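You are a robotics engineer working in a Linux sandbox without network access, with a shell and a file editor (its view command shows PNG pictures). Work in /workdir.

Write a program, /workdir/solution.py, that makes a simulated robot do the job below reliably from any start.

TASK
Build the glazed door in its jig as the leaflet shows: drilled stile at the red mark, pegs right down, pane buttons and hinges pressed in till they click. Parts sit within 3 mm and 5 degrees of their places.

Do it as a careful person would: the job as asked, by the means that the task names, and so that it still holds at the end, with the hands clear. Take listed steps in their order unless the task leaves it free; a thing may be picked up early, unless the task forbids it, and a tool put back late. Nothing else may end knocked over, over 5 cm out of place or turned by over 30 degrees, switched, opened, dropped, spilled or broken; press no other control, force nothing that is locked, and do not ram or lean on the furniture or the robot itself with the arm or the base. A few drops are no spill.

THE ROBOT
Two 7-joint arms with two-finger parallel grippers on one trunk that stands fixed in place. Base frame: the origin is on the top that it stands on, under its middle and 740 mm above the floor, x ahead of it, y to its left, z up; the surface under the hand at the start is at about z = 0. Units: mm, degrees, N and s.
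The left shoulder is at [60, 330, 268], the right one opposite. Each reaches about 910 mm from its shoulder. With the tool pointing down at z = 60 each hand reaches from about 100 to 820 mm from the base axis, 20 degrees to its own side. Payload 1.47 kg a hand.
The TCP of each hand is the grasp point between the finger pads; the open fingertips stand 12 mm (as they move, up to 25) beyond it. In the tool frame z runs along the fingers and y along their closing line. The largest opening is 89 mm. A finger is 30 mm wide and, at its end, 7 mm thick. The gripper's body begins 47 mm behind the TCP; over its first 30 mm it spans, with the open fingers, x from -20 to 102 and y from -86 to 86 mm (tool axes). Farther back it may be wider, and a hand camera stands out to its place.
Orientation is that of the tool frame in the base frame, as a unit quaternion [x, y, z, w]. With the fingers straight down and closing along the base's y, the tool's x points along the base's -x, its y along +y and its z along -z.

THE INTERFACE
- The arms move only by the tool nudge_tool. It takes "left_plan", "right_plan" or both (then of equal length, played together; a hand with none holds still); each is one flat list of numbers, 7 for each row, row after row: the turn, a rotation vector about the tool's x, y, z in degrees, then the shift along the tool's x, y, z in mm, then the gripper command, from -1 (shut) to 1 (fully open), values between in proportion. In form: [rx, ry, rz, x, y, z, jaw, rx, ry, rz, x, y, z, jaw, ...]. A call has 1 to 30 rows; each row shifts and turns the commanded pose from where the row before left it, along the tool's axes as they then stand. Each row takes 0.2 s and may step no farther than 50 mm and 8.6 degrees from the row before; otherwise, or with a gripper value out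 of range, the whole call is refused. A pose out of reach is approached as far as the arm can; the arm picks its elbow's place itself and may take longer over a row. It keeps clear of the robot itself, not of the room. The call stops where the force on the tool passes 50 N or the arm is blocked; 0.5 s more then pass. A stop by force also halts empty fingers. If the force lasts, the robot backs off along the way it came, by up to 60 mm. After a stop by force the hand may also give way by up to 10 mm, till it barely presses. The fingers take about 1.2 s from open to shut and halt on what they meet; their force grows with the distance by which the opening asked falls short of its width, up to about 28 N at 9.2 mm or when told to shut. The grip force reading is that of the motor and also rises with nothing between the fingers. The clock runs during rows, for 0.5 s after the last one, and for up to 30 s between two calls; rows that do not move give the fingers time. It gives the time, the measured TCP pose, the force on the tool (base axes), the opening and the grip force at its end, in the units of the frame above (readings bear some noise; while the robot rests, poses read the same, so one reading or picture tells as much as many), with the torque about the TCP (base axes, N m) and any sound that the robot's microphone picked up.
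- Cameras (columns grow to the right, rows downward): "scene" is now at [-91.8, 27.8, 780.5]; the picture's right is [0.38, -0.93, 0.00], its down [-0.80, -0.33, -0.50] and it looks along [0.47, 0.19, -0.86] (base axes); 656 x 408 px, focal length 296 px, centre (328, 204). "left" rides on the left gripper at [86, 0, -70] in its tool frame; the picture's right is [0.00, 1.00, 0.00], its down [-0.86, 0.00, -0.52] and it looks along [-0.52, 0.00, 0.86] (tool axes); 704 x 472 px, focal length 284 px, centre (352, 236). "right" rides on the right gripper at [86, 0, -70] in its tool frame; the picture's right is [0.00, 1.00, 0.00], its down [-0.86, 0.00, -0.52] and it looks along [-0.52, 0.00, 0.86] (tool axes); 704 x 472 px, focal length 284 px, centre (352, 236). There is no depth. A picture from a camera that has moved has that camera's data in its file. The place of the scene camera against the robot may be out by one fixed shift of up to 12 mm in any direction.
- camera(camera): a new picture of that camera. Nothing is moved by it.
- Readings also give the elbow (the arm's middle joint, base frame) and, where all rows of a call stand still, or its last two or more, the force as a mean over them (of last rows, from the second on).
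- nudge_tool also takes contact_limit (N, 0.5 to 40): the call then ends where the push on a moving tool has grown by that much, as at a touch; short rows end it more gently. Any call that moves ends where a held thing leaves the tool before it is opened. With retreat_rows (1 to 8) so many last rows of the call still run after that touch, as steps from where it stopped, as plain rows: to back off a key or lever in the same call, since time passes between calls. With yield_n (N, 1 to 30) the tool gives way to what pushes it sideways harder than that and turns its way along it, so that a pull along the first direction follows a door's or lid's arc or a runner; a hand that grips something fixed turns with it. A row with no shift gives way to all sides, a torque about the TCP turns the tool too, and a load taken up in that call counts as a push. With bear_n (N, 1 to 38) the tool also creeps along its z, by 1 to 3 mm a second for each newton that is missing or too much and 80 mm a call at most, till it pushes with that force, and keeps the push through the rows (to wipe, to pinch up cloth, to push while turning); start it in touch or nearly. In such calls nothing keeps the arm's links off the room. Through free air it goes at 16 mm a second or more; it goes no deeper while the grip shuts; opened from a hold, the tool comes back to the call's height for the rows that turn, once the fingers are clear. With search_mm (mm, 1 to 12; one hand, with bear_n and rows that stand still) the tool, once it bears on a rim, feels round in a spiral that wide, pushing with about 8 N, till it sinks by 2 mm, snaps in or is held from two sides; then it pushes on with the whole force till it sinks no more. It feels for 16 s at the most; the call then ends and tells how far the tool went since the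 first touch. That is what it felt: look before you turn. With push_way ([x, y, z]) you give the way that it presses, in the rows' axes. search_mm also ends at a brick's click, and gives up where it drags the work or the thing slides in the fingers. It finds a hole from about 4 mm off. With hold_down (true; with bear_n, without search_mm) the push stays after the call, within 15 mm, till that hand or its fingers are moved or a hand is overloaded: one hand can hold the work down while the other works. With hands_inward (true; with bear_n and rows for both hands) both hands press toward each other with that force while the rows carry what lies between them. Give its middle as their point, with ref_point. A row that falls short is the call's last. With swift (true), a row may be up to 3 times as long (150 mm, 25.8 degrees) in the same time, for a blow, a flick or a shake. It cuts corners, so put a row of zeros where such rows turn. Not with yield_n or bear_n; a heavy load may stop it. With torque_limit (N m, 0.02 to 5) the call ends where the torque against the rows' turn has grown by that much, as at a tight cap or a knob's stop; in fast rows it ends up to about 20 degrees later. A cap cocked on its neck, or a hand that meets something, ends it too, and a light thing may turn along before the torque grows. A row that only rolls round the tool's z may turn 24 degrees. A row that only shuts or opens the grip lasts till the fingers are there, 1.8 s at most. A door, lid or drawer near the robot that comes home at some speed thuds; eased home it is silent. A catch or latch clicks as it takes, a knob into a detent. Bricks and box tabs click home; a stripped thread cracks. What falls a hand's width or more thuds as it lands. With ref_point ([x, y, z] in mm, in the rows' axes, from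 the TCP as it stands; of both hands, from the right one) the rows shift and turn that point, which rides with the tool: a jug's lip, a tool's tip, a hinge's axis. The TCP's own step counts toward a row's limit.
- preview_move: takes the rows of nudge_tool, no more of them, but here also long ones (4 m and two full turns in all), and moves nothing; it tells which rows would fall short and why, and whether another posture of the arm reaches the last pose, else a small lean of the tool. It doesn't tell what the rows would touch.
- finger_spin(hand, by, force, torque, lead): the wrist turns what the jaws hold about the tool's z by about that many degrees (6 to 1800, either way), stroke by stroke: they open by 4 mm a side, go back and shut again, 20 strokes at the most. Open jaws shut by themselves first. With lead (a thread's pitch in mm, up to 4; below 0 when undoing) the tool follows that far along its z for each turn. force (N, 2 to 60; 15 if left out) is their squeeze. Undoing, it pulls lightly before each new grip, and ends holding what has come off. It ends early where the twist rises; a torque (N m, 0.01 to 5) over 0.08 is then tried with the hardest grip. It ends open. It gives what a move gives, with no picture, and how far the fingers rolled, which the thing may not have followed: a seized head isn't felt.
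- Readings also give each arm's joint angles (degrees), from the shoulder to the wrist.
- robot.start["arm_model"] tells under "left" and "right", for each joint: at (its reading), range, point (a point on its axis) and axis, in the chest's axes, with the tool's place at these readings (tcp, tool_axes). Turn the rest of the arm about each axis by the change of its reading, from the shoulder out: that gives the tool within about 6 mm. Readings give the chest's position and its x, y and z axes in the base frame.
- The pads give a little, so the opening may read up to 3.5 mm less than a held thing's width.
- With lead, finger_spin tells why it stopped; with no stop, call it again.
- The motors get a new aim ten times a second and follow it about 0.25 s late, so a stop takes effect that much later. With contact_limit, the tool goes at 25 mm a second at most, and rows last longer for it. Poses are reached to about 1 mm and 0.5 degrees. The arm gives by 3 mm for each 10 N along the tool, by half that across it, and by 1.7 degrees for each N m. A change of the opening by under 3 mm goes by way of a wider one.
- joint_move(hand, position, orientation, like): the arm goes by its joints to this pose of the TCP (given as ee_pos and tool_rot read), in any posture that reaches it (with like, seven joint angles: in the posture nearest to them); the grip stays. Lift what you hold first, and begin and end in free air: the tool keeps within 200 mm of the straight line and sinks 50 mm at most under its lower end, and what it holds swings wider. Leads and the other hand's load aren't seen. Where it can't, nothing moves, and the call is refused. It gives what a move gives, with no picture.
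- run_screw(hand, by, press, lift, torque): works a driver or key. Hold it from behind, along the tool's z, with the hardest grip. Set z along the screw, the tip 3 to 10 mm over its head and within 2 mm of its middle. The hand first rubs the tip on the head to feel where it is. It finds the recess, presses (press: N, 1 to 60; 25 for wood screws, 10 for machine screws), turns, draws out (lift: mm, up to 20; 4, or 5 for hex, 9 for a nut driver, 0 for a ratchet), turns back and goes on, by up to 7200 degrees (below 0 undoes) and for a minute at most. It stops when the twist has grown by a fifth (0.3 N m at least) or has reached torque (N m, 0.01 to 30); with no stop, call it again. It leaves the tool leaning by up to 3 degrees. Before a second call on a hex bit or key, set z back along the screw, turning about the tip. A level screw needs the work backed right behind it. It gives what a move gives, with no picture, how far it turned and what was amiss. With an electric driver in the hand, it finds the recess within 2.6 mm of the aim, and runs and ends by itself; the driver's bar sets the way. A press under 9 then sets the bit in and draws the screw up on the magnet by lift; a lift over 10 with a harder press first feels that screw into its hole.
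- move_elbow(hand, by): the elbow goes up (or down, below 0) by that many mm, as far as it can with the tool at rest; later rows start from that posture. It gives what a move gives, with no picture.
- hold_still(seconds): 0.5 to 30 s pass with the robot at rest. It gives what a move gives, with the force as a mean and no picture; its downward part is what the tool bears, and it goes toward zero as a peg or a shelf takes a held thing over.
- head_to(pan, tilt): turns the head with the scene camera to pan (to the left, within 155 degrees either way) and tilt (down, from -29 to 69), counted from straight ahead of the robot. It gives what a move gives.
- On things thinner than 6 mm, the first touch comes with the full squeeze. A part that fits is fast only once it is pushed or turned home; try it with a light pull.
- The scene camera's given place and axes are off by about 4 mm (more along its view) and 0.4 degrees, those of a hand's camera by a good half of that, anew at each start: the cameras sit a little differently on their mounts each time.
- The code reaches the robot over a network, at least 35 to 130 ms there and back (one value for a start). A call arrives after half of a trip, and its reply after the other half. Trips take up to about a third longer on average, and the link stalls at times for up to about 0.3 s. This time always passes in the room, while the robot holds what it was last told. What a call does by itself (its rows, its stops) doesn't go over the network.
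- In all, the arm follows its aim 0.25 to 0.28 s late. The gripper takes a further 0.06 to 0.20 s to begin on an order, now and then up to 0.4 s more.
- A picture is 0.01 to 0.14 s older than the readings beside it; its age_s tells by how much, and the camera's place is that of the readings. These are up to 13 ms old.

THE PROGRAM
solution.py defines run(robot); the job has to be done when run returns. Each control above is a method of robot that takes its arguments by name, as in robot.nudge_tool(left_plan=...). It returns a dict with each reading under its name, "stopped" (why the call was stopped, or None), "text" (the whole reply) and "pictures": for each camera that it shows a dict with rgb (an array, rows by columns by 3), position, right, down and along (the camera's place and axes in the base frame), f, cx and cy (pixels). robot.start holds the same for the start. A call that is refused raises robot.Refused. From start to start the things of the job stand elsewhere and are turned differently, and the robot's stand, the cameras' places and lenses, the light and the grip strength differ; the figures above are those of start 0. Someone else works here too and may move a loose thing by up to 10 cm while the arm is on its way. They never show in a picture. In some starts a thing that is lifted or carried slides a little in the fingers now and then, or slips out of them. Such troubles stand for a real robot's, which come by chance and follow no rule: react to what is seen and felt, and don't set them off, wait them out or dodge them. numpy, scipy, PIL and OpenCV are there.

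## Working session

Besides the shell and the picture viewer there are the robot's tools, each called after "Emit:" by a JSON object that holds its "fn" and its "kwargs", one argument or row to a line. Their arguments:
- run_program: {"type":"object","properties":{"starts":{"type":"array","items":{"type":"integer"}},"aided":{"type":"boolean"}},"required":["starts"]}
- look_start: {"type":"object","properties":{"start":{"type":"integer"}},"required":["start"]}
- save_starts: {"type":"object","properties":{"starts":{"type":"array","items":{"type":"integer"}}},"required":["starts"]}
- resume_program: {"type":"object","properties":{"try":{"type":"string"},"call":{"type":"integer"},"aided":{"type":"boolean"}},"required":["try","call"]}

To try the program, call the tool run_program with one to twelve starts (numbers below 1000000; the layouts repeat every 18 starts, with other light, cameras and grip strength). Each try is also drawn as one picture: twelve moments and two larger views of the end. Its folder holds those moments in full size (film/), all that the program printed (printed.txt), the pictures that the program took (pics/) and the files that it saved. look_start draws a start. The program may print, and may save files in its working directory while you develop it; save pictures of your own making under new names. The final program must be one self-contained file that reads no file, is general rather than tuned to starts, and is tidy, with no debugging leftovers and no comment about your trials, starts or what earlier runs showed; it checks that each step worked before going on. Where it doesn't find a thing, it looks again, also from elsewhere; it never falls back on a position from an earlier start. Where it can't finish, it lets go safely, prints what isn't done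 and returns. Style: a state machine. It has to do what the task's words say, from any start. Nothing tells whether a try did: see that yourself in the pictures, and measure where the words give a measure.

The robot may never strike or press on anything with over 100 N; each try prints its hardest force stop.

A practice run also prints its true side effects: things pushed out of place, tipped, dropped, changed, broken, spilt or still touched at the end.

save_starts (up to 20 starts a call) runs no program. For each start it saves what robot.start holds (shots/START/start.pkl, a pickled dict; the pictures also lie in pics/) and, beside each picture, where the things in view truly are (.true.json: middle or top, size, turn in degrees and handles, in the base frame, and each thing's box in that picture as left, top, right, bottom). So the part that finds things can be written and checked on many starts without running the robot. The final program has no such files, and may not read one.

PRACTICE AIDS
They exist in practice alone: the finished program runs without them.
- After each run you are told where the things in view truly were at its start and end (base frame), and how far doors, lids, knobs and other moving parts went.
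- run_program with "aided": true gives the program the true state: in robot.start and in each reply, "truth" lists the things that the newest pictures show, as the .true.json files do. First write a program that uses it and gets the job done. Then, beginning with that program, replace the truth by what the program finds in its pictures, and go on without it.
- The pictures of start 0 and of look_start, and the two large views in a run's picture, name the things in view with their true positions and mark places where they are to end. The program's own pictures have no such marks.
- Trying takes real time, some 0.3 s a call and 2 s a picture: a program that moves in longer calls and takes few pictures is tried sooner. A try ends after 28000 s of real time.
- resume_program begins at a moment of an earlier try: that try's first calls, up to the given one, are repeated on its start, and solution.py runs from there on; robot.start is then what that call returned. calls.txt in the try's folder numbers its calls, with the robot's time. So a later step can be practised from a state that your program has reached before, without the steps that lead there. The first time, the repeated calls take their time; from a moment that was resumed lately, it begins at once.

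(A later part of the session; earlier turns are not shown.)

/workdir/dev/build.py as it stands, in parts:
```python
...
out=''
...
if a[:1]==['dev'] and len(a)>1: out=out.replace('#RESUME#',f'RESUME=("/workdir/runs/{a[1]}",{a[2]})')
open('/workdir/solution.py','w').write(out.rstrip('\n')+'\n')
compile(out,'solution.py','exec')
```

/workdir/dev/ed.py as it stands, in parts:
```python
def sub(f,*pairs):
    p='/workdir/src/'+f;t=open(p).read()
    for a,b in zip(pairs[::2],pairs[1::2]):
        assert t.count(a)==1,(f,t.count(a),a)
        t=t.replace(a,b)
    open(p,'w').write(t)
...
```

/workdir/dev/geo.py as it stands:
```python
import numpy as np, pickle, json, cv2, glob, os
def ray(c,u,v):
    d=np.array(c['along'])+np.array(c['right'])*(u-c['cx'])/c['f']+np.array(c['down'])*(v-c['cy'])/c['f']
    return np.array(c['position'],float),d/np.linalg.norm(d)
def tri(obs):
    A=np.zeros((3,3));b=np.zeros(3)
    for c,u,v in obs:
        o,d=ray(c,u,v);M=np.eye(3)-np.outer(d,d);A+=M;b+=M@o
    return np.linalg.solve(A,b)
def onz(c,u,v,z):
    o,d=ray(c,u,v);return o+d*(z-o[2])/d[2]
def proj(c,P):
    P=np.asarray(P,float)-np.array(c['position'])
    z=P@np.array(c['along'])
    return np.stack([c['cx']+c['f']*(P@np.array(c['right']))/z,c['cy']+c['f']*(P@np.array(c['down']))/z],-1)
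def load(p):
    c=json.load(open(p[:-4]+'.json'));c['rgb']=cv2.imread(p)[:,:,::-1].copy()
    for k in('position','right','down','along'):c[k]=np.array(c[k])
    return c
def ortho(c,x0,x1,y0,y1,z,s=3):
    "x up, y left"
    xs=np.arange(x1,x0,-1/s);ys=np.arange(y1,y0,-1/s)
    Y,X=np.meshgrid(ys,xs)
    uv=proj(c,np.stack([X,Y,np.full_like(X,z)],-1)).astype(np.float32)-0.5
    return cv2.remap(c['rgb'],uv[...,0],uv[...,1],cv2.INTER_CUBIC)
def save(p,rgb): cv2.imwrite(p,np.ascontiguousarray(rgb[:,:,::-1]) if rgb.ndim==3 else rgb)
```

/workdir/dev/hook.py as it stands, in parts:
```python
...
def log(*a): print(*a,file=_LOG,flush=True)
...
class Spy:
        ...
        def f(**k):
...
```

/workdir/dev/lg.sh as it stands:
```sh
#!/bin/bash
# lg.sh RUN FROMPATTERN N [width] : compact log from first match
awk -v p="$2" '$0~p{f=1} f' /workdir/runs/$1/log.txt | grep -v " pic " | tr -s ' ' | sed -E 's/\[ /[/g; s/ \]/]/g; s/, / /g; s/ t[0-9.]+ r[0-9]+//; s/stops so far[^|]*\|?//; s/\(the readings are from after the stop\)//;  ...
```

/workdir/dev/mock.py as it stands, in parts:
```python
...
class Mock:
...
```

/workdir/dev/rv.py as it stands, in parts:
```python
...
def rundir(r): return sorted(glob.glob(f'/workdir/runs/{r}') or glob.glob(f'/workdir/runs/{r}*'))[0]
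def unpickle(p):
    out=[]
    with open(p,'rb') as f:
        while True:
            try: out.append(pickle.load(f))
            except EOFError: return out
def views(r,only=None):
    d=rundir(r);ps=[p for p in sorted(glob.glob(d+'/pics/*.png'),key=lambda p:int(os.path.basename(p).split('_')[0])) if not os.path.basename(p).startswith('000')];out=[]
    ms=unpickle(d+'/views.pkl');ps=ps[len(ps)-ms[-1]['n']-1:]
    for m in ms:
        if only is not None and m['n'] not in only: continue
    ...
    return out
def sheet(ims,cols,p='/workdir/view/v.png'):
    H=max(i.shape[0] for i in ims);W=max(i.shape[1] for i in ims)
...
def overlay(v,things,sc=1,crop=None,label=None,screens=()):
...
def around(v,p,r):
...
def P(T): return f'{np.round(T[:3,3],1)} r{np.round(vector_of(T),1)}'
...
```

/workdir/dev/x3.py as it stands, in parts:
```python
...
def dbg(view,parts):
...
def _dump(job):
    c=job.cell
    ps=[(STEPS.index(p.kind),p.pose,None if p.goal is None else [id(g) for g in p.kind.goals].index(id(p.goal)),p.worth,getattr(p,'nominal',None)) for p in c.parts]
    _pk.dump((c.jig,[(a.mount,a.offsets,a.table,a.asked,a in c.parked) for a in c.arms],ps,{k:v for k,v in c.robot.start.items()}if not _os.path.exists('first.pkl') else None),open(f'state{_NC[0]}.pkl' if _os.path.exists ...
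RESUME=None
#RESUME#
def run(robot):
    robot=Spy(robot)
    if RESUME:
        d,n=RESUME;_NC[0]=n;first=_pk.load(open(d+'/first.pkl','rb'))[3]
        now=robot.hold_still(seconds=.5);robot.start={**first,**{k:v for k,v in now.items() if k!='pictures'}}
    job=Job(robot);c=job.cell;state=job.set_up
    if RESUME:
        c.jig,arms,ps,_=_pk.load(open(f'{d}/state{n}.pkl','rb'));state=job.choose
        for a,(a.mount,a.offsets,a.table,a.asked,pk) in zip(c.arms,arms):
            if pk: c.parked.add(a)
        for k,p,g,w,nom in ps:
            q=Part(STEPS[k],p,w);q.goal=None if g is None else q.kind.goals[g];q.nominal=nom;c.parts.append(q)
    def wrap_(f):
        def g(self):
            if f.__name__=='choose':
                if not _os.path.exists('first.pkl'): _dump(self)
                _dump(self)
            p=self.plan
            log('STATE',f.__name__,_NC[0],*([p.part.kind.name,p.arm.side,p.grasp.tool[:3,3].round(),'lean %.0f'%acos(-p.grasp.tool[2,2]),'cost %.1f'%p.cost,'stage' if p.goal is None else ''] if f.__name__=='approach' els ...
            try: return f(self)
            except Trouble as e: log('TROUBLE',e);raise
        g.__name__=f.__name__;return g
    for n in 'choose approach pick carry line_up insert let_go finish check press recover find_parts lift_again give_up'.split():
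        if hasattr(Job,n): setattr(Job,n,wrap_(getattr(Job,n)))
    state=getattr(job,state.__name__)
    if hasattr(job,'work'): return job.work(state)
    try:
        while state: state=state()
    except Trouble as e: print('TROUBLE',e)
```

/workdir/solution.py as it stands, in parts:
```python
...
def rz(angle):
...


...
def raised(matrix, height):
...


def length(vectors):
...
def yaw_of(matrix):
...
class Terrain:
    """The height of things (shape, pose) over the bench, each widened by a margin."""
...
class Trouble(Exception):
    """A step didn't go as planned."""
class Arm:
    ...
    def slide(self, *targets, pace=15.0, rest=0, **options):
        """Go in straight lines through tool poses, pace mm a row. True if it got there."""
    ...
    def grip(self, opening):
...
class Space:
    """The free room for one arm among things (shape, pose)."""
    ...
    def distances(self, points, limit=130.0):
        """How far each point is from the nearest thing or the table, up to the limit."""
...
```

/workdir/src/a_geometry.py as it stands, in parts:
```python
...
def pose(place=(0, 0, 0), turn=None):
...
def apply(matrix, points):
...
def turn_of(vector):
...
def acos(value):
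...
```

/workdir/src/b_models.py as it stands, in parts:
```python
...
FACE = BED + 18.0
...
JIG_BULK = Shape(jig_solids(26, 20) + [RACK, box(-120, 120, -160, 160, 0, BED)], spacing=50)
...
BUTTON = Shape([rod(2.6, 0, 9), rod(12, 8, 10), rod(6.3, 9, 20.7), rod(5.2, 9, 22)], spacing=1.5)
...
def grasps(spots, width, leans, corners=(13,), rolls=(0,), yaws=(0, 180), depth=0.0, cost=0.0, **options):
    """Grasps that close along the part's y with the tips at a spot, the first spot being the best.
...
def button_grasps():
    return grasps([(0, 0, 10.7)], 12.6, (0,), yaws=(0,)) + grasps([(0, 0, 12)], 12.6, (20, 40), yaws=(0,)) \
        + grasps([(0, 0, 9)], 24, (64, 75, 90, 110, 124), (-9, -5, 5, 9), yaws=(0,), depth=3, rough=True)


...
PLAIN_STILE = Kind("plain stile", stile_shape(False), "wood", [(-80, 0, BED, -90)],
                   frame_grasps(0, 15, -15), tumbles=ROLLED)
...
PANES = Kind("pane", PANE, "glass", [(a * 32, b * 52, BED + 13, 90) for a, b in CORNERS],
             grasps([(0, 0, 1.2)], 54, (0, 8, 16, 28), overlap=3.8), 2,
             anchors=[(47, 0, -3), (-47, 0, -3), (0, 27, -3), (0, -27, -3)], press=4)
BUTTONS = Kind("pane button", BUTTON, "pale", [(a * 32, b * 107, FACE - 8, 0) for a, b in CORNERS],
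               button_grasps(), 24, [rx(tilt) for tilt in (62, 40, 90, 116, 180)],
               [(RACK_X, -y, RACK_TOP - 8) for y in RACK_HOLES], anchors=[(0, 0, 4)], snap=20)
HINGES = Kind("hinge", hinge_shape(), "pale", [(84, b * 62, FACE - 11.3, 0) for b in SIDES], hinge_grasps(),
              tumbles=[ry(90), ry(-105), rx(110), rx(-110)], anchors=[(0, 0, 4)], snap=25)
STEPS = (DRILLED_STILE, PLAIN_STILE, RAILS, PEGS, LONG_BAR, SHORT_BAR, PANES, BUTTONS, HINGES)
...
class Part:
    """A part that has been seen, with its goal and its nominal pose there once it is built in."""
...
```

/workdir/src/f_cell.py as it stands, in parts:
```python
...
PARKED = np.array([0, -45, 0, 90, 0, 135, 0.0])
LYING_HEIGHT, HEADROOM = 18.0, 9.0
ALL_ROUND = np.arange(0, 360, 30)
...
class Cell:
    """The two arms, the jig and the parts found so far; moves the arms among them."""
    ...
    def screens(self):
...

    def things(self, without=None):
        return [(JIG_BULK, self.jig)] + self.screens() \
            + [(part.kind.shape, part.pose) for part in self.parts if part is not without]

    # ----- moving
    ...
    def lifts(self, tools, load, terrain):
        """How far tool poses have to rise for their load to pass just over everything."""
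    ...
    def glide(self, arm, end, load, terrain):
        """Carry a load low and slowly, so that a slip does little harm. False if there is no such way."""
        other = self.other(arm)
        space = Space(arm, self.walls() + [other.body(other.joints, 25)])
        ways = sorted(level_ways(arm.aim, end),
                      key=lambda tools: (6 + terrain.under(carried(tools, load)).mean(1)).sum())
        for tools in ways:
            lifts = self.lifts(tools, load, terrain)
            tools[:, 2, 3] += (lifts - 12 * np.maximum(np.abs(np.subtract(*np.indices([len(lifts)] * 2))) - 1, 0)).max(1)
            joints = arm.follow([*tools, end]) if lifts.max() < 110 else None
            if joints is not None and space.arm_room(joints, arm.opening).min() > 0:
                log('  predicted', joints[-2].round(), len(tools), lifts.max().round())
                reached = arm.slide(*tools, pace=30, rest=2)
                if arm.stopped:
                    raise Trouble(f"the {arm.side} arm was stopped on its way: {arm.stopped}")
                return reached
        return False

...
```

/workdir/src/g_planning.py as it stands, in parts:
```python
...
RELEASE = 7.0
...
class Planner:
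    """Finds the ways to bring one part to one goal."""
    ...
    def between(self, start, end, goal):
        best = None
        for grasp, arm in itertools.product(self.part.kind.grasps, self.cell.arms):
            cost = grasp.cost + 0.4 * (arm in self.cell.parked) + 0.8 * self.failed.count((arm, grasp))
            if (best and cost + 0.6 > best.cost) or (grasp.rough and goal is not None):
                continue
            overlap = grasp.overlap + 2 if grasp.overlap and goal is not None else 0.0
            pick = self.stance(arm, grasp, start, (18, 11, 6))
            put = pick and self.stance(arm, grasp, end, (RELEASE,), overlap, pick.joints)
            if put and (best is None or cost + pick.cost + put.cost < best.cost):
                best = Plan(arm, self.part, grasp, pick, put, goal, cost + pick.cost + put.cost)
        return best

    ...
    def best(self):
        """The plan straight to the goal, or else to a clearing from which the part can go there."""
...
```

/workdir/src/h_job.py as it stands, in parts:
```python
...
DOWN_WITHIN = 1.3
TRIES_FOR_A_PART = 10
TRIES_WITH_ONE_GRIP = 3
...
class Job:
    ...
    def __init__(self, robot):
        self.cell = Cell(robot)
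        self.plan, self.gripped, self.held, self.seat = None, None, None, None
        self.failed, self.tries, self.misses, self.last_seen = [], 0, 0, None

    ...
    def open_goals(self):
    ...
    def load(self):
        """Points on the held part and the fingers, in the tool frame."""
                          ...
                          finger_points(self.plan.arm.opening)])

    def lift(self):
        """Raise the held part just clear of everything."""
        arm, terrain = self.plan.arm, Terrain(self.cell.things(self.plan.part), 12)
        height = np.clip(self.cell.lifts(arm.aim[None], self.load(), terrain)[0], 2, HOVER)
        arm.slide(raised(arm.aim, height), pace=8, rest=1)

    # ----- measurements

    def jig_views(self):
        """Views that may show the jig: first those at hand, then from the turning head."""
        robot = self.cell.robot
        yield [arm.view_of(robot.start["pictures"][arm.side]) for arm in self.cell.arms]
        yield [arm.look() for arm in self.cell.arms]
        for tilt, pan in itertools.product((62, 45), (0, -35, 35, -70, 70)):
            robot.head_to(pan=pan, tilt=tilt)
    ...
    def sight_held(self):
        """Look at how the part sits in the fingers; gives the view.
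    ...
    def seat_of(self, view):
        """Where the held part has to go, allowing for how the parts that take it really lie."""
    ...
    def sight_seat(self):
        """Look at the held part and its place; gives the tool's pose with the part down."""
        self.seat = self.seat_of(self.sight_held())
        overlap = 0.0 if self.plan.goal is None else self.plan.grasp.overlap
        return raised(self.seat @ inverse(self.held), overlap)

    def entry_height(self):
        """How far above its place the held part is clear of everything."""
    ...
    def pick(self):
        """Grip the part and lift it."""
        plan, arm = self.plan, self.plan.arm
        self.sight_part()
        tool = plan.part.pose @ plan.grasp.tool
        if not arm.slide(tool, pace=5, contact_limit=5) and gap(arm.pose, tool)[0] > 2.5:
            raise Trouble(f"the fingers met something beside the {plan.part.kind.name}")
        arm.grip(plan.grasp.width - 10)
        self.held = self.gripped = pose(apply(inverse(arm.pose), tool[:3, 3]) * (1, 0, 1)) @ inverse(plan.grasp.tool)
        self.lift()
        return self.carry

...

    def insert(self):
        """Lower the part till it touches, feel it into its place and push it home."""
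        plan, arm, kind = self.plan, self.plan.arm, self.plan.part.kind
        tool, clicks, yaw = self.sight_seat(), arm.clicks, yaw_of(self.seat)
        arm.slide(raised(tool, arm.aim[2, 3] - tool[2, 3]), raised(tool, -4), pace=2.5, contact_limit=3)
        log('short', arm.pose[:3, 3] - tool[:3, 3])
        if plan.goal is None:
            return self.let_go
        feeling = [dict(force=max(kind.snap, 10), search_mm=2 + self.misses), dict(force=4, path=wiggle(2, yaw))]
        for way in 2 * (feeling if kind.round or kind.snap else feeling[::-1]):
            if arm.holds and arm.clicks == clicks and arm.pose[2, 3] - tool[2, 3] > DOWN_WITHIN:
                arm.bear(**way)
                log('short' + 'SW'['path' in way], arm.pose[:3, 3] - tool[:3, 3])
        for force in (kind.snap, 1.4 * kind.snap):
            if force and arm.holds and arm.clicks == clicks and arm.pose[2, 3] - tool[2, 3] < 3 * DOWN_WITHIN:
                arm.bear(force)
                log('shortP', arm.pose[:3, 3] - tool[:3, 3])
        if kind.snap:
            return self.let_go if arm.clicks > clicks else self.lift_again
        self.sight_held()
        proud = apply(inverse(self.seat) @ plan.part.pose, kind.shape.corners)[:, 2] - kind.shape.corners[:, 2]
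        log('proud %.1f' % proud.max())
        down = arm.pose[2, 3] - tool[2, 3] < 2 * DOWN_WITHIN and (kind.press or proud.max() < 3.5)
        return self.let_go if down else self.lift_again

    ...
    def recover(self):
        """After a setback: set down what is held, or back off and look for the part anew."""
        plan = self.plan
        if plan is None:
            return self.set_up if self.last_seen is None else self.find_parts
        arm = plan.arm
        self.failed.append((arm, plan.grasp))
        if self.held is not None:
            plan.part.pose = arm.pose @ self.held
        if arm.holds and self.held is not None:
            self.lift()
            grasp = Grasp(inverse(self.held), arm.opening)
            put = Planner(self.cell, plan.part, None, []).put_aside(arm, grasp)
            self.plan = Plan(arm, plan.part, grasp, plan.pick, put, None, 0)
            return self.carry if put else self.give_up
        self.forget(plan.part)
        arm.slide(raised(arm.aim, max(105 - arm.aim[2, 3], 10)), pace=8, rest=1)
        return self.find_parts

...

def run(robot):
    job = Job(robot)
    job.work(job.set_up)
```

Emit:
{"fn": "run_program", "kwargs": {
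  "starts": [0,1,4]
}}

```text
start 0: the program ran to its end; ended at 651 s after 418 calls; force stops 0; side effects: none; picture: runs/013_start0/film.png
truly, at the start (base frame, mm): drilled hinge stile middle [296.0, 327.0, 9.0], turned -177.0 degrees; plain stile middle [363.0, 404.0, 9.0], turned 0.0 degrees; door rail middle [133.0, 468.0, 9.0], turned -180.0 degrees; door rail middle [222.0, 564.0, 9.0], turned 7.0 degrees; long glazing bar middle [505.0, -135.0, 9.0], turned -178.0 degrees; short glazing bar middle [593.0, -226.0, 9.0], turned 7.0 degrees; corner peg middle [490.0, 257.0, 21.0], turned -90.0 degrees; frosted pane middle [244.0, -144.0, 16.0], turned -94.0 degrees; corner peg middle [490.0, 215.0, 21.0], turned -90.0 degrees; frosted pane middle [241.0, -271.0, 16.0], turned -90.0 degrees; corner peg middle [490.0, 173.0, 21.0], turned -90.0 degrees; frosted pane middle [323.0, -132.0, 16.0], turned -92.0 degrees; corner peg middle [490.0, 131.0, 21.0], turned -90.0 degrees; frosted pane middle [317.0, -264.0, 16.0], turned -87.0 degrees; pane button middle [490.0, 89.0, 17.0], turned -90.0 degrees; pane button middle [467.0, 48.0, 10.0], turned 4.0 degrees
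truly, at the end (base frame, mm): drilled hinge stile middle [407.0, 110.0, 21.0], turned -90.0 degrees; plain stile middle [253.0, 110.0, 21.0], turned 90.0 degrees; door rail middle [330.0, 228.0, 21.0], turned 0.0 degrees; door rail middle [331.0, -7.0, 21.0], turned -180.0 degrees; long glazing bar middle [330.0, 110.0, 21.0], turned 90.0 degrees; short glazing bar middle [330.0, 110.0, 21.0], turned 0.0 degrees; corner peg middle [250.0, 230.0, 29.0], turned -56.0 degrees; frosted pane middle [362.0, 59.0, 27.0], turned -90.0 degrees; corner peg middle [410.0, 230.0, 29.0], turned -56.0 degrees; frosted pane middle [299.0, 57.0, 27.0], turned -90.0 degrees; corner peg middle [250.0, -10.0, 29.0], turned -101.0 degrees; frosted pane middle [362.0, 163.0, 27.0], turned -90.0 degrees; corner peg middle [410.0, -10.0, 29.0], turned -101.0 degrees; frosted pane middle [299.0, 163.0, 27.0], turned -90.0 degrees; pane button middle [362.0, 218.0, 33.0], turned -45.0 degrees; pane button middle [467.0, 48.0, 10.0], turned 4.0 degrees
carry: the pane isn't in the fingers as it should be
Not done: pane button, pane button, hinge, hinge

start 1: the program ran to its end; ended at 280 s after 143 calls; force stops 1, the hardest at 50 N; side effects: none; picture: runs/013_start1/film.png
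truly, at the start (base frame, mm): drilled hinge stile middle [272.0, 266.0, 9.0], turned 0.0 degrees; plain stile middle [293.0, 344.0, 9.0], turned -1.0 degrees; door rail middle [158.0, 442.0, 9.0], turned -9.0 degrees; door rail middle [433.0, 632.0, 9.0], turned -174.0 degrees; long glazing bar middle [347.0, -231.0, 9.0], turned -84.0 degrees; short glazing bar middle [471.0, -236.0, 9.0], turned 34.0 degrees; corner peg middle [440.0, 207.0, 21.0], turned -90.0 degrees; frosted pane middle [191.0, -189.0, 16.0], turned -90.0 degrees; corner peg middle [440.0, 165.0, 21.0], turned -90.0 degrees; frosted pane middle [189.0, -320.0, 16.0], turned -87.0 degrees; corner peg middle [440.0, 123.0, 21.0], turned -90.0 degrees; frosted pane middle [275.0, -193.0, 16.0], turned -87.0 degrees; corner peg middle [440.0, 81.0, 21.0], turned -90.0 degrees; frosted pane middle [264.0, -326.0, 16.0], turned -89.0 degrees; pane button middle [440.0, 39.0, 17.0], turned -90.0 degrees; pane button middle [440.0, -3.0, 17.0], turned -90.0 degrees
truly, at the end (base frame, mm): drilled hinge stile middle [357.0, 60.0, 21.0], turned -90.0 degrees; plain stile middle [226.0, 303.0, 9.0], turned -10.0 degrees; door rail middle [158.0, 442.0, 9.0], turned -9.0 degrees; door rail middle [433.0, 632.0, 9.0], turned -174.0 degrees; long glazing bar middle [347.0, -231.0, 9.0], turned -84.0 degrees; short glazing bar middle [471.0, -236.0, 9.0], turned 34.0 degrees; frosted pane middle [191.0, -189.0, 16.0], turned -90.0 degrees; frosted pane middle [189.0, -320.0, 16.0], turned -87.0 degrees; frosted pane middle [275.0, -193.0, 16.0], turned -87.0 degrees; frosted pane middle [264.0, -326.0, 16.0], turned -89.0 degrees; pane button middle [440.0, 39.0, 17.0], turned -90.0 degrees; pane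 button middle [440.0, -3.0, 17.0], turned -90.0 degrees; pane button middle [440.0, -45.0, 17.0], turned -90.0 degrees; pane button middle [403.0, -131.0, 11.0], turned 43.0 degrees; cup hinge middle [544.0, 471.0, 31.0], turned -172.0 degrees; cup hinge middle [425.0, 557.0, 31.0], turned -30.0 degrees
carry: the plain stile isn't in the fingers as it should be
pick: the plain stile isn't where it was
carry: the plain stile isn't in the fingers as it should be
line_up: the plain stile isn't in the fingers as it should be
approach: no way to the plain stile
Not done: plain stile, rail, rail, peg, peg, peg, peg, long bar, short bar, pane, pane, pane, pane, pane button, pane button, pane button, pane button, hinge, hinge

start 4: the program ran to its end; ended at 981 s after 565 calls; force stops 0; side effects: none; picture: runs/013_start4/film.png
truly, at the start (base frame, mm): drilled hinge stile middle [330.0, -131.0, 9.0], turned -132.0 degrees; plain stile middle [289.0, -70.0, 9.0], turned 45.0 degrees; door rail middle [198.0, -58.0, 9.0], turned 45.0 degrees; door rail middle [124.0, -36.0, 9.0], turned 46.0 degrees; long glazing bar middle [782.0, -654.0, 9.0], turned -131.0 degrees; short glazing bar middle [831.0, -402.0, 9.0], turned -47.0 degrees; corner peg middle [483.0, -73.0, 21.0], turned -45.0 degrees; frosted pane middle [583.0, -531.0, 16.0], turned -46.0 degrees; corner peg middle [513.0, -103.0, 21.0], turned -45.0 degrees; frosted pane middle [685.0, -606.0, 16.0], turned -42.0 degrees; corner peg middle [542.0, -132.0, 21.0], turned -45.0 degrees; frosted pane middle [649.0, -467.0, 16.0], turned -45.0 degrees; corner peg middle [572.0, -162.0, 21.0], turned -45.0 degrees; frosted pane middle [742.0, -560.0, 16.0], turned -45.0 degrees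; pane button middle [602.0, -192.0, 17.0], turned -45.0 degrees; pane button middle [631.0, -221.0, 17.0], turned -45.0 degrees
truly, at the end (base frame, mm): drilled hinge stile middle [528.0, -236.0, 21.0], turned -45.0 degrees; plain stile middle [419.0, -345.0, 21.0], turned 135.0 degrees; door rail middle [391.0, -207.0, 21.0], turned 45.0 degrees; door rail middle [556.0, -373.0, 21.0], turned -135.0 degrees; long glazing bar middle [474.0, -290.0, 21.0], turned -45.0 degrees; short glazing bar middle [474.0, -290.0, 21.0], turned -135.0 degrees; frosted pane middle [533.0, -305.0, 27.0], turned -45.0 degrees; frosted pane middle [414.0, -276.0, 27.0], turned -45.0 degrees; frosted pane middle [460.0, -231.0, 27.0], turned -45.0 degrees; frosted pane middle [487.0, -349.0, 27.0], turned -45.0 degrees; pane button middle [420.0, -192.0, 33.0], turned 0.0 degrees; pane button middle [375.0, -237.0, 33.0], turned 13.0 degrees; pane button middle [527.0, -389.0, 33.0], turned -29.0 degrees; pane button middle [572.0, -343.0, 33.0], turned 172.0 degrees; cup hinge middle [489.0, -187.0, 49.0], turned -45.0 degrees; cup hinge middle [577.0, -275.0, 49.0], turned -45.0 degrees
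carry: the right arm was stopped on its way: stopped in row 7 (right hand): the held thing left the tool; the commanded pose is now the measured one
carry: the right arm was stopped on its way: stopped in row 9 (right hand): the held thing left the tool; the commanded pose is now the measured one
carry: the right arm was stopped on its way: stopped in row 15 (right hand): the held thing left the tool; the commanded pose is now the measured one
carry: the right arm was stopped on its way: stopped in row 9 (right hand): the held thing left the tool; the commanded pose is now the measured one
```

```bash
cd /workdir && python3 dev/sm.py 013; grep -A1 predicted runs/013*/log.txt | grep -oE "(predicted|w [0-9.]+) \[[^]]*\]" | python3 -c "
import sys,re,numpy as np
L=[l for l in sys.stdin];d=[]
for a,b in zip(L,L[1:]):
    if a[0]=='p' and b[0]=='w': f=lambda s:np.array(s[s.index('[')+1:s.index(']')].split(),float);d.append(int(np.abs(f(a)-f(b)).max()))
print(d)"; dev/lg.sh 013_start1 "STATE approach 5" 200 150 | grep -E "^STATE (app|pick|carry|reco)|^sight|^held|stopped|TROUBLE|INSPECT" | head -40
```

```text
== 013_start0 18 moves #418 t651.2 r735
   #256 pane r !!@87 the pane isn't in the fingers as it should be s1 i
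   #392 button l SNAP -0.1 =>-0.2,-0.0 0.69 i i GIVEUP
== 013_start1 7 moves #139 t279.9 r295
   #54 plain stile r !!@22 the plain stile isn't in the fingers as it should be LEFT s1 i
   #71 plain stile l15 !!@27 the plain stile isn't where it was s1 i
   #83 plain stile r LEFT !!@32 the plain stile isn't in the fingers as it should be s1 i
   #101 plain stile r15 SLID@38(1,-0,11d 0.06>0.2) NOG LEFT !!@38 the plain stile isn't in the fingers as it should be s5 i
   #132 plain stile r REF REF REF REF !!@45 no way to the plain stile GIVEUP
== 013_start4 26 moves #565 t981.3 r1125
   #42 drilled stile r LEFT !!@19 the right arm was stopped on its way: stopped in row 7 (right hand): the LEFT s1 i
   #135 peg r -1.5 SLID@56(0,-1,0d 0.28>0.38) p5.6 t0.6 t-0.4 =>0.5,-0.7 0.66
   #212 peg r 9.8 S-1.1 SLID@77(0,-1,0d 0.24>0.41) p6.7 t0.1 t-0.4 =>-0.2,-0.7 0.67
   #238 long bar r20 STAGE SLID@82(0,2,-0d 0.27>0.49) -0.5 s1
   #277 short bar r15 13.0 W8.4 S1.8 W-1.6 p-0.9 =>-0.4,0.0 0.86
   #348 pane r8 1.0 p4.6 t3.2 t3.1 t0.1 =>0.1,0.2 0.9
   #375 pane r8 LEFT !!@122 the right arm was stopped on its way: stopped in row 9 (right hand): the LEFT s3 i
   #396 pane r 1.1 p4.8 t2.8 t2.8 t2.6 t0.0 =>-0.0,-0.1 0.85
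   #440 button r LEFT !!@143 the right arm was stopped on its way: stopped in row 15 (right hand): th LEFT s1 i
   #528 hinge r LEFT !!@173 the right arm was stopped on its way: stopped in row 9 (right hand): the LEFT s1 i
   #545 hinge r 11.5 SNAP S-3.9 =>-1.9,-0.2 0.7
[1, 1, 9, 10, 1, 1, 1, 1, 1, 2, 1, 5, 3, 1, 1, 1, 88, 2, 2, 2, 9, 0, 1, 1, 70, 3, 1, 1, 1, 4, 47, 1, 1, 1, 1, 1, 108, 66, 7]
STATE approach 54 plain stile right [15. 3. 29.] lean 0 cost 2.4 
sight [0.3 -0.4 0.] r[0. 0. -0.] 2.24
STATE pick 58
sight [-0.1 0.1 0.] r[0. 0. -0.] 2.19
STATE carry 62
TROUBLE the plain stile isn't in the fingers as it should be
STATE recover 62
 #63 nudge r [276.2 344.1 56.7] F [-0.6 0.8 0.4] w 35.5 stopped in row 2 (right hand): the held thing left the tool
INSPECT plain stile [291.1 346.9 0.] r[-0. -0. -179.5] 2.25 -> [291.6 346.6 0.1] r[-0.4 -0.2 -179.4] 0.84
STATE approach 71 plain stile left [7. 3. 31.] lean 15 cost 2.0 
sight [0.5 0.1 0.] r[0. 0. -0.] 2.15
STATE pick 75
TROUBLE the plain stile isn't where it was
STATE recover 76
INSPECT plain stile [216.1 332.1 18.] r[180. 0.4 0.] 2.03 -> [215.3 332. -0.5] r[-0.2 -0.1 -179.8] 0.88
STATE approach 83 plain stile right [-15. 3. 29.] lean 0 cost 2.4 
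sight [0.7 -0.2 0.] r[0. 0. 0.1] 2.05
STATE pick 89
sight [-1. -0.1 0.] r[0. 0. -0.] 2.1
 #93 nudge r [230.8 333.9 103.4] F [-0.2 0.4 -1.5] w 35.4 stopped in row 9 (right hand): the held thing left the tool
STATE carry 93
TROUBLE the plain stile isn't in the fingers as it should be
STATE recover 93
INSPECT plain stile [225.2 322. 0.] r[0. 0. 176.] 2.05 -> [221.6 322.2 -0.4] r[0.2 -0.3 176.] 0.87
STATE approach 101 plain stile right [7. 3. 31.] lean 15 cost 2.6 
sight [0.1 -0.2 0.] r[0. 0. 0.1] 2.02
STATE pick 107
sight [0.3 -0.4 0.] r[0. 0. -0.] 1.98
 #111 nudge r [213.6 318.3 78.0] F [1.0 -1.8 -3.8] w 46.2  stopped in row 9 (right hand): the force on the tool passed its limit at 50 N 
STATE carry 111
held [0.1 0. -0.3] r[-0. 11.1 -0.] 0.20 0.20
 #113 nudge r [213.6 321.5 111.0] F [1.0 0.5 0.0] w 35.6  stopped in row 3 (right hand): the held thing left the tool
TROUBLE the plain stile isn't in the fingers as it should be
STATE recover 115
INSPECT plain stile [228.1 306.1 18.] r[179.3 -15.7 -0.] 1.85 -> [226.5 306. -0.3] r[0.1 0.8 170.] 0.85
STATE approach 132 plain stile right [0. 3. 29.] lean 0 cost 2.4 
TROUBLE no way to the plain stile
```

```bash
cd /workdir/dev && cat > /tmp/a.py <<'E'
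import sys;sys.path.insert(0,'/workdir/dev')
from rv import *
for s in (0,1,2,3,4,7,10,13,14,19):
    st=pickle.load(open(f'/workdir/shots/{s}/start.pkl','rb'));print(s,st['chest position'],st['arm_model']['left']['point'][0],st['arm_model']['right']['point'][0],np.round(st['pictures']['scene']['position']))
D=dict(unpickle(rundir('013_start1')+'/dbg.pkl'))
ims=[overlay(v,[(PLAIN_STILE.shape,D[v.n][0][1])] if v.n in D else [],.8,None,str(v.n)) for v in views('013_start1',(22,37,38))]
fs=sorted(glob.glob(rundir('013_start1')+'/film/*'));print([os.path.basename(f) for f in fs])
ims.append(cv2.resize(cv2.imread(fs[8])[...,::-1],(563,352)))
sheet(ims,2)
E
python3 /tmp/a.py;  ./lg.sh 013_start1 "STATE pick 58" 8 200;  ./lg.sh 013_start1 "STATE approach 101" 14 300
```

```text
0 [0.0, 0.1, 268.1] [60.0, 330.0, 0.0] [60.0, -330.0, 0.0] [-92.  28. 780.]
1 [0.0, 0.1, 267.9] [60.0, 330.0, 0.0] [60.0, -330.0, 0.0] [-89.  18. 780.]
2 [-0.0, 0.1, 268.3] [60.0, 330.0, 0.0] [60.0, -330.0, 0.0] [-92.  24. 779.]
3 [0.3, -0.1, 267.9] [60.0, 330.0, 0.0] [60.0, -330.0, 0.0] [-92.  22. 779.]
4 [0.0, -0.2, 268.0] [60.0, 330.0, 0.0] [60.0, -330.0, 0.0] [-88. -15. 781.]
7 [-0.0, -0.0, 267.9] [60.0, 330.0, 0.0] [60.0, -330.0, 0.0] [-89. -23. 781.]
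10 [0.2, -0.2, 268.0] [60.0, 330.0, 0.0] [60.0, -330.0, 0.0] [-84.  10. 784.]
13 [-0.1, 0.1, 267.9] [60.0, 330.0, 0.0] [60.0, -330.0, 0.0] [-93. -10. 775.]
14 [0.1, 0.1, 267.9] [60.0, 330.0, 0.0] [60.0, -330.0, 0.0] [-96. -31. 778.]
STATE pick 58
sight [-0.1 0.1 0.] r[0. 0. -0.] 2.19
 #60 nudge r [276.3 344.7 29.2] F [0.2 -0.4 0.4] w 63.7 {'contact_limit': 5} 
 #61 nudge r [276.4 344.5 29.0] F [-0.7 -0.8 0.4] w 45.9 
 #62 nudge r [276.3 344.5 55.5] F [-0.2 -0.2 0.0] w 35.5 
STATE carry 62
TROUBLE the plain stile isn't in the fingers as it should be
STATE recover 62
STATE approach 101 plain stile right [7. 3. 31.] lean 15 cost 2.6 
 #102 joint l [153.5 330.4 562.2] F [-0.9 -0.3 -0.4] w 64.1 [0 -45 0 90 0 135 0] 
 #103 nudge r [153.6 -329.7 562.5] F [0.9 -0.9 -0.9] w 63.6 
 #104 joint r [400.4 112.2 279.5] F [-0.6 0.1 0.8] w 63.6 [47 19 3 84 5 80 48] 
 #105 joint r [214.6 319.9 93.1] F [-0.7 0.4 0.5] w 63.6 [65 52 13 62 5 70 75] 
sight [0.1 -0.2 0.] r[0. 0. 0.1] 2.02
 #107 nudge r [214.6 320.8 56.0] F [-0.2 -0.9 0.4] w 63.6 
STATE pick 107
sight [0.3 -0.4 0.] r[0. 0. -0.] 1.98
 #109 nudge r [215.3 320.5 30.8] F [0.3 -0.3 0.0] w 63.6 {'contact_limit': 5} 
 #110 nudge r [215.3 320.3 31.0] F [0.5 -0.8 0.6] w 46.2 
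 #111 nudge r [213.6 318.3 78.0] F [1.0 -1.8 -3.8] w 46.2  stopped in row 9 (right hand): the force on the tool passed its limit at 50 N 
STATE carry 111
SLID [1.1 0. -0.4] r[-0. 11.1 -0.] 0.06 0.20Traceback (most recent call last):
  File "/tmp/a.py", line 4, in <module>
    st=pickle.load(open(f'/workdir/shots/{s}/start.pkl','rb'));print(s,st['chest position'],st['arm_model']['left']['point'][0],st['arm_model']['right']['point'][0],np.round(st['pictures']['scene']['position']))
                   ~~~~^^^^^^^^^^^^^^^^^^^^^^^^^^^^^^^^^^^^^^
FileNotFoundError: [Errno 2] No such file or directory: '/workdir/shots/19/start.pkl'
```

View /workdir/view/v.png

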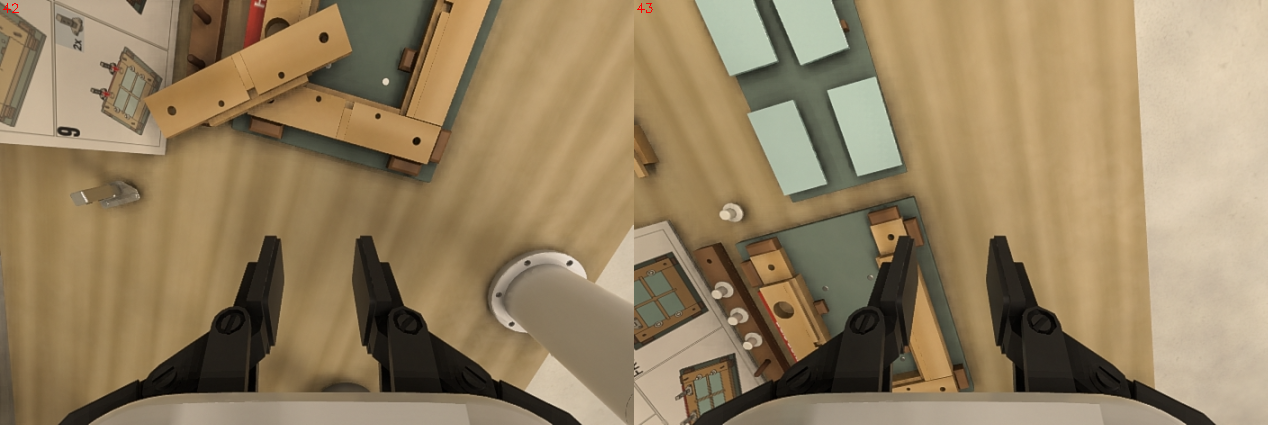

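```bash
cd /workdir/dev && sed -i '3,4d; s/(22,37,38)/(37,38)/; /^fs=/d; /^ims.append/d' /tmp/a.py && python3 /tmp/a.py
```

```text
(no output)
```

View /workdir/view/v.png

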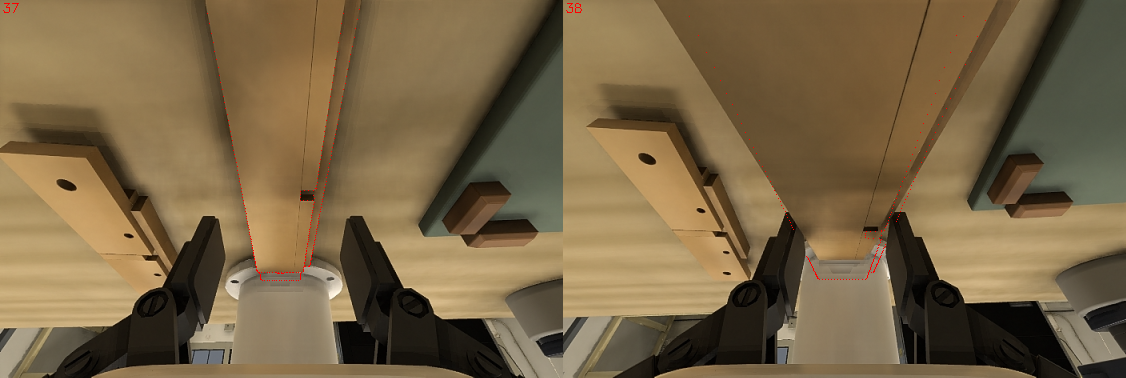

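```bash
cd /workdir/dev; grep INSPECT ../runs/013_start0/log.txt | tr -s ' '; ./lg.sh 013_start0 "STATE pick 26" 6 150; cat > /tmp/a.py <<'E'
import sys;sys.path.insert(0,'/workdir/dev')
from rv import *
import re
r='013_start0';L=[l for l in open(rundir(r)+'/log.txt') if l.startswith('INSPECT pane b')][-2:]
ps=[]
for l in L:
    v=[float(x) for x in re.findall(r'-?\d+\.?\d*',l.split('->')[1])];ps.append(pose(v[:3],turn_of(v[3:6])));print(ps[-1][:3,2],acos(ps[-1][2,2]))
ns=[m['n'] for m in unpickle(rundir(r)+'/views.pkl')][-4:]
sheet([overlay(v,[(BUTTON,p) for p in ps],2,around(v,apply(ps[i//2],(0,0,10)),75),str(v.n)) for i,v in enumerate(views(r,ns))],4)
E
python3 /tmp/a.py
```

```text
INSPECT rail [221.9 566.4 0. ] r[ -0. -0. -173.1] 1.72 -> [221.9 567. -0.3] r[ -0.2 -0.1 -173.2] 0.81
INSPECT pane [ 317.9 -131.7 14. ] r[ 0. 0. 88.7] 2.45 -> [ 318.9 -131.5 14.2] r[ 0. 0.2 88.7] 0.77
INSPECT pane button [474.7 47.5 1.7] r[ 31. -31.8 -87.5] 2.21 -> [474.9 47.7 2.8] r[ 32.5 -33.5 -83.9] 0.62
INSPECT pane button [473.9 2.7 1.7] r[ 31. -31.9 -87.6] 2.31 -> [474.1 2.9 2.5] r[ 31.1 -32.1 -83.4] 0.60
STATE pick 260
sight [0.5 -0.2 0.] r[0. 0. -0.1] 2.06
 #262 nudge r [323.5 -131.7 37.8] F [-0.2 0.4 -0.6] w 71.6 {'contact_limit': 5} 
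 #263 nudge r [325.1 -130.9 41.4] F [1.5 -0.1 7.7] w 43.8 
 #264 nudge r [323.2 -131.4 54.6] F [0.6 0.6 0.4] w 43.6 
STATE carry 264
[-0.67  0.    0.74] 42.36043164802625
[-0.65 -0.    0.76] 40.63222384256436
```

View /workdir/view/v.png

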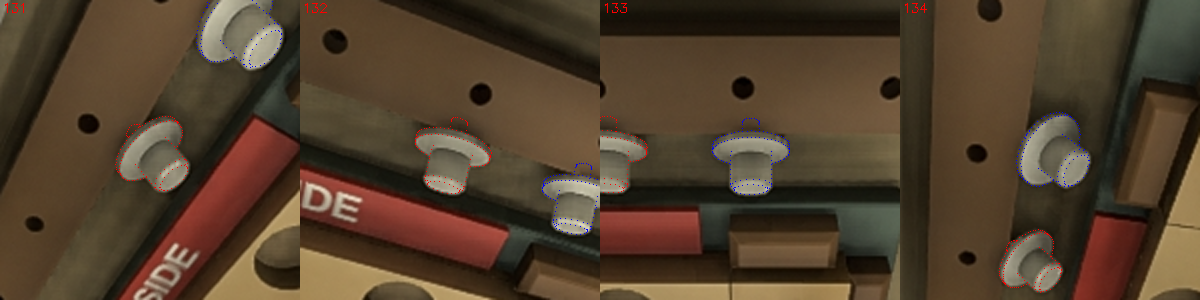

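```bash
cd /workdir/dev && cat > /tmp/e.py <<'E'
import sys;sys.path.insert(0,'/workdir/dev')
from ed import *
between('b_models.py','    return grasps([(0, 0, 10.7)]','        + grasps([(0, 0, 9)], 24','''    return grasps([(x, 0, 11) for x in (0, 7, -7)], 12.6, (0,), yaws=(0,)) \\
        + grasps([(x, 0, 12.3) for x in (0, 4, -4)], 12.6, (15, 30, 45), yaws=(0,)) \\
''')
sub('b_models.py','(84, b * 62, FACE - 11.3, 0)','(83.6, b * 62, FACE - 12, 0)')
sub('g_planning.py','''            cost = grasp.cost + 0.4 * (arm in self.cell.parked) + 0.8 * self.failed.count((arm, grasp))
''','''            cost = grasp.cost + 0.3 * (arm in self.cell.parked) \\
                + sum(0.3 + 0.5 * (plan.grasp is grasp) for plan in self.failed if plan.arm is arm)
''')
between('h_job.py','    def lift(self):','    # ----- measurements','''    def lift(self):
        """Raise the held part just clear of everything, first drawing it away from anything tall."""
        arm, cell, load = self.plan.arm, self.cell, self.load()
        terrain, low = Terrain(cell.things(self.plan.part), 12), Space(arm, cell.low_things(self.plan.part))
        for distance, yaw in itertools.product(range(0, 130, 10), ALL_ROUND):
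            tool = pose(rz(yaw) @ (distance, 0, 3)) @ arm.aim
            height = cell.lifts(tool[None], load, terrain)[0]
            if height < HIGHEST_LIFT and (not distance or low.distances(apply(tool, load), 5).min() > 0):
                return arm.slide(raised(arm.aim, 3), tool, raised(tool, max(height, 0)), pace=8, rest=1)
        return arm.slide(raised(arm.aim, LYING_HEIGHT + HEADROOM), contact_limit=10)

''')
sub('f_cell.py','LYING_HEIGHT, HEADROOM = 18.0, 9.0','LYING_HEIGHT, HEADROOM, HIGHEST_LIFT = 18.0, 9.0, 110.0','lifts.max() < 110','lifts.max() < HIGHEST_LIFT',
'''    def things(self, without=None):
        return [(JIG_BULK, self.jig)] + self.screens() \\
            + [(part.kind.shape, part.pose) for part in self.parts if part is not without]
''','''    def low_things(self, without=None):
        return [(JIG_BULK, self.jig)] + [(part.kind.shape, part.pose) for part in self.parts if part is not without]

    def things(self, without=None):
        return self.low_things(without) + self.screens()
''')
between('h_job.py','    def insert(self):','        feeling = [','''    def insert(self):
        """Lower the part till it touches; a pane, which the fingers can't follow in, till it is well centred."""
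        plan, arm = self.plan, self.plan.arm
        tool, self.clicks = self.sight_seat(), arm.clicks
        for shift in range(4 if plan.part.kind is PANES else 1):
            if shift:
                arm.slide(raised(arm.aim, 3 + shift))
            arm.slide(raised(tool, arm.aim[2, 3] - tool[2, 3]), raised(tool, -4), pace=2.5, contact_limit=3)
            log('short', arm.pose[:3, 3] - tool[:3, 3])
            if length((arm.pose - tool)[:2, 3]) < 0.8:
                break
        return self.let_go if plan.goal is None or plan.part.kind is PANES else self.push_home

    def push_home(self):
        """Feel the part into its place, and push it down or till it clicks."""
        plan, arm, kind = self.plan, self.plan.arm, self.plan.part.kind
        tool, clicks, yaw = self.tool_when_down(), self.clicks, yaw_of(self.seat)
''')
sub('h_job.py','TRIES_FOR_A_PART = 10','TRIES_FOR_A_PART = 16','self.failed.append((arm, plan.grasp))','self.failed.append(plan)',
'''        self.seat = self.seat_of(self.sight_held())
''','''        self.seat = self.seat_of(self.sight_held())
        return self.tool_when_down()

    def tool_when_down(self):
''','self.failed, self.tries, self.misses, self.last_seen = [], 0, 0, None','self.failed, self.tries, self.misses, self.clicks, self.last_seen = [], 0, 0, 0, None',
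'if not arm.slide(tool, pace=5, contact_limit=5) and','if not arm.slide(raised(tool, -0.7), pace=5, contact_limit=5) and',
'''        arm.slide(raised(arm.aim, max(105 - arm.aim[2, 3], 10)), pace=8, rest=1)
''','''        arm.grip(max(arm.opening, plan.grasp.width + RELEASE))
        arm.slide(raised(arm.aim, max(105 - arm.aim[2, 3], 10)), pace=8, rest=1)
''')
E
python3 /tmp/e.py; python3 - <<'E'
t=open('/workdir/dev/x3.py').read()
t=t.replace("    def wrap_(f):","""    if DROP:
        rng=np.random.default_rng(int(abs(robot.start['left_ee_pos'][0])*1000)+DROP);seen=set();g0=Cell.glide
        def g1(self,arm,end,load,ter):
            key=id(job.open_goals()[0][1])
            if key in seen: return g0(self,arm,end,load,ter)
            seen.add(key)
            def sl(*tools,**o):
                del arm.slide;k=int(rng.uniform(.15,1)*len(tools))+1;arm.slide(*tools[:k],pace=30);a=arm.asked;arm.grip(arm.opening+25);arm.grip(a)
                if robot.truth: robot.camera(camera=arm.side);log('TRUTH',[(t['centre'],t['yaw'],t.get('tilt')) for t in robot.truth or [] if job.plan.part.kind.name.split()[-1]==t['name'].split()[-1]])
                raise Trouble('TD')
            arm.slide=sl
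            try: return g0(self,arm,end,load,ter)
            finally: arm.__dict__.pop('slide',None)
        Cell.glide=g1
    def wrap_(f):""").replace("RESUME=None\n","RESUME=None;DROP=0\n#DROP#\n").replace("if f.__name__=='choose':","if f.__name__ in('choose','find_parts'):").replace("state=job.choose","state=job.find_parts;job.last_seen=np.array(_ if _ is not None else c.jig[:3,3])").replace("if not _os.path.exists('first.pkl') else None)","if not _os.path.exists('first.pkl') else job.last_seen)")
t=t.replace("def run(robot):","_print=print\ndef print(*a):\n    if a[0].startswith('Not'): _print(' '.join(a)[:40])\ndef run(robot):")
open('/workdir/dev/x3.py','w').write(t)
t=open('/workdir/dev/build.py').read()
t=t.replace("open('/workdir/solution.py'","import os;out=out.replace('#DROP#','DROP='+os.environ.get('DROP','0'))\nopen('/workdir/solution.py'")
open('/workdir/dev/build.py','w').write(t)
E
cat > st.py <<'E'
from rv import *
from mock import Mock
def cell_at(r,n=None):
    d=rundir(r);n=n or max(int(os.path.basename(f)[5:-4]) for f in glob.glob(d+'/state*.pkl'))
    c=Cell(Mock(int(d.split('start')[-1])%18,False));c.jig,arms,ps,c.last=pickle.load(open(f'{d}/state{n}.pkl','rb'))
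    for k,p,g,w,nom in ps:
        q=Part(STEPS[k],p,w);q.goal=None if g is None else q.kind.goals[g];q.nominal=nom;c.parts.append(q)
    return c
E
cat > /tmp/a.py <<'E'
import sys;sys.path.insert(0,'/workdir/dev')
from st import *
import time
c=cell_at('013_start0')
for p,v in zip([p for p in c.parts if p.kind is BUTTONS and p.goal is None],([474.9,47.7,2.8,32.5,-33.5,-83.9],[474.1,2.9,2.5,31.1,-32.1,-83.4])): p.pose=pose(v[:3],turn_of(v[3:]))
for p in [p for p in c.parts if p.kind is BUTTONS and p.goal is None]:
  for g in BUTTONS.goals[2:]:
    t=time.time();q=Planner(c,p,g,[]).best();print(q and (q.arm.side,P(q.grasp.tool),round(q.cost,1),q.goal is None),round(time.time()-t))
E
python3 /tmp/a.py; DROP=1 python3 build.py dev
```

```text
('left', '[-7.   0.  35.9] r[  0. 180.   0.]', np.float64(3.6), False) 11
('left', '[-7.   0.  35.9] r[  0. 180.   0.]', np.float64(3.5), False) 10
('left', '[-7.   0.  35.9] r[  0. 180.   0.]', np.float64(3.7), False) 10
('left', '[-7.   0.  35.9] r[  0. 180.   0.]', np.float64(3.6), False) 10
```

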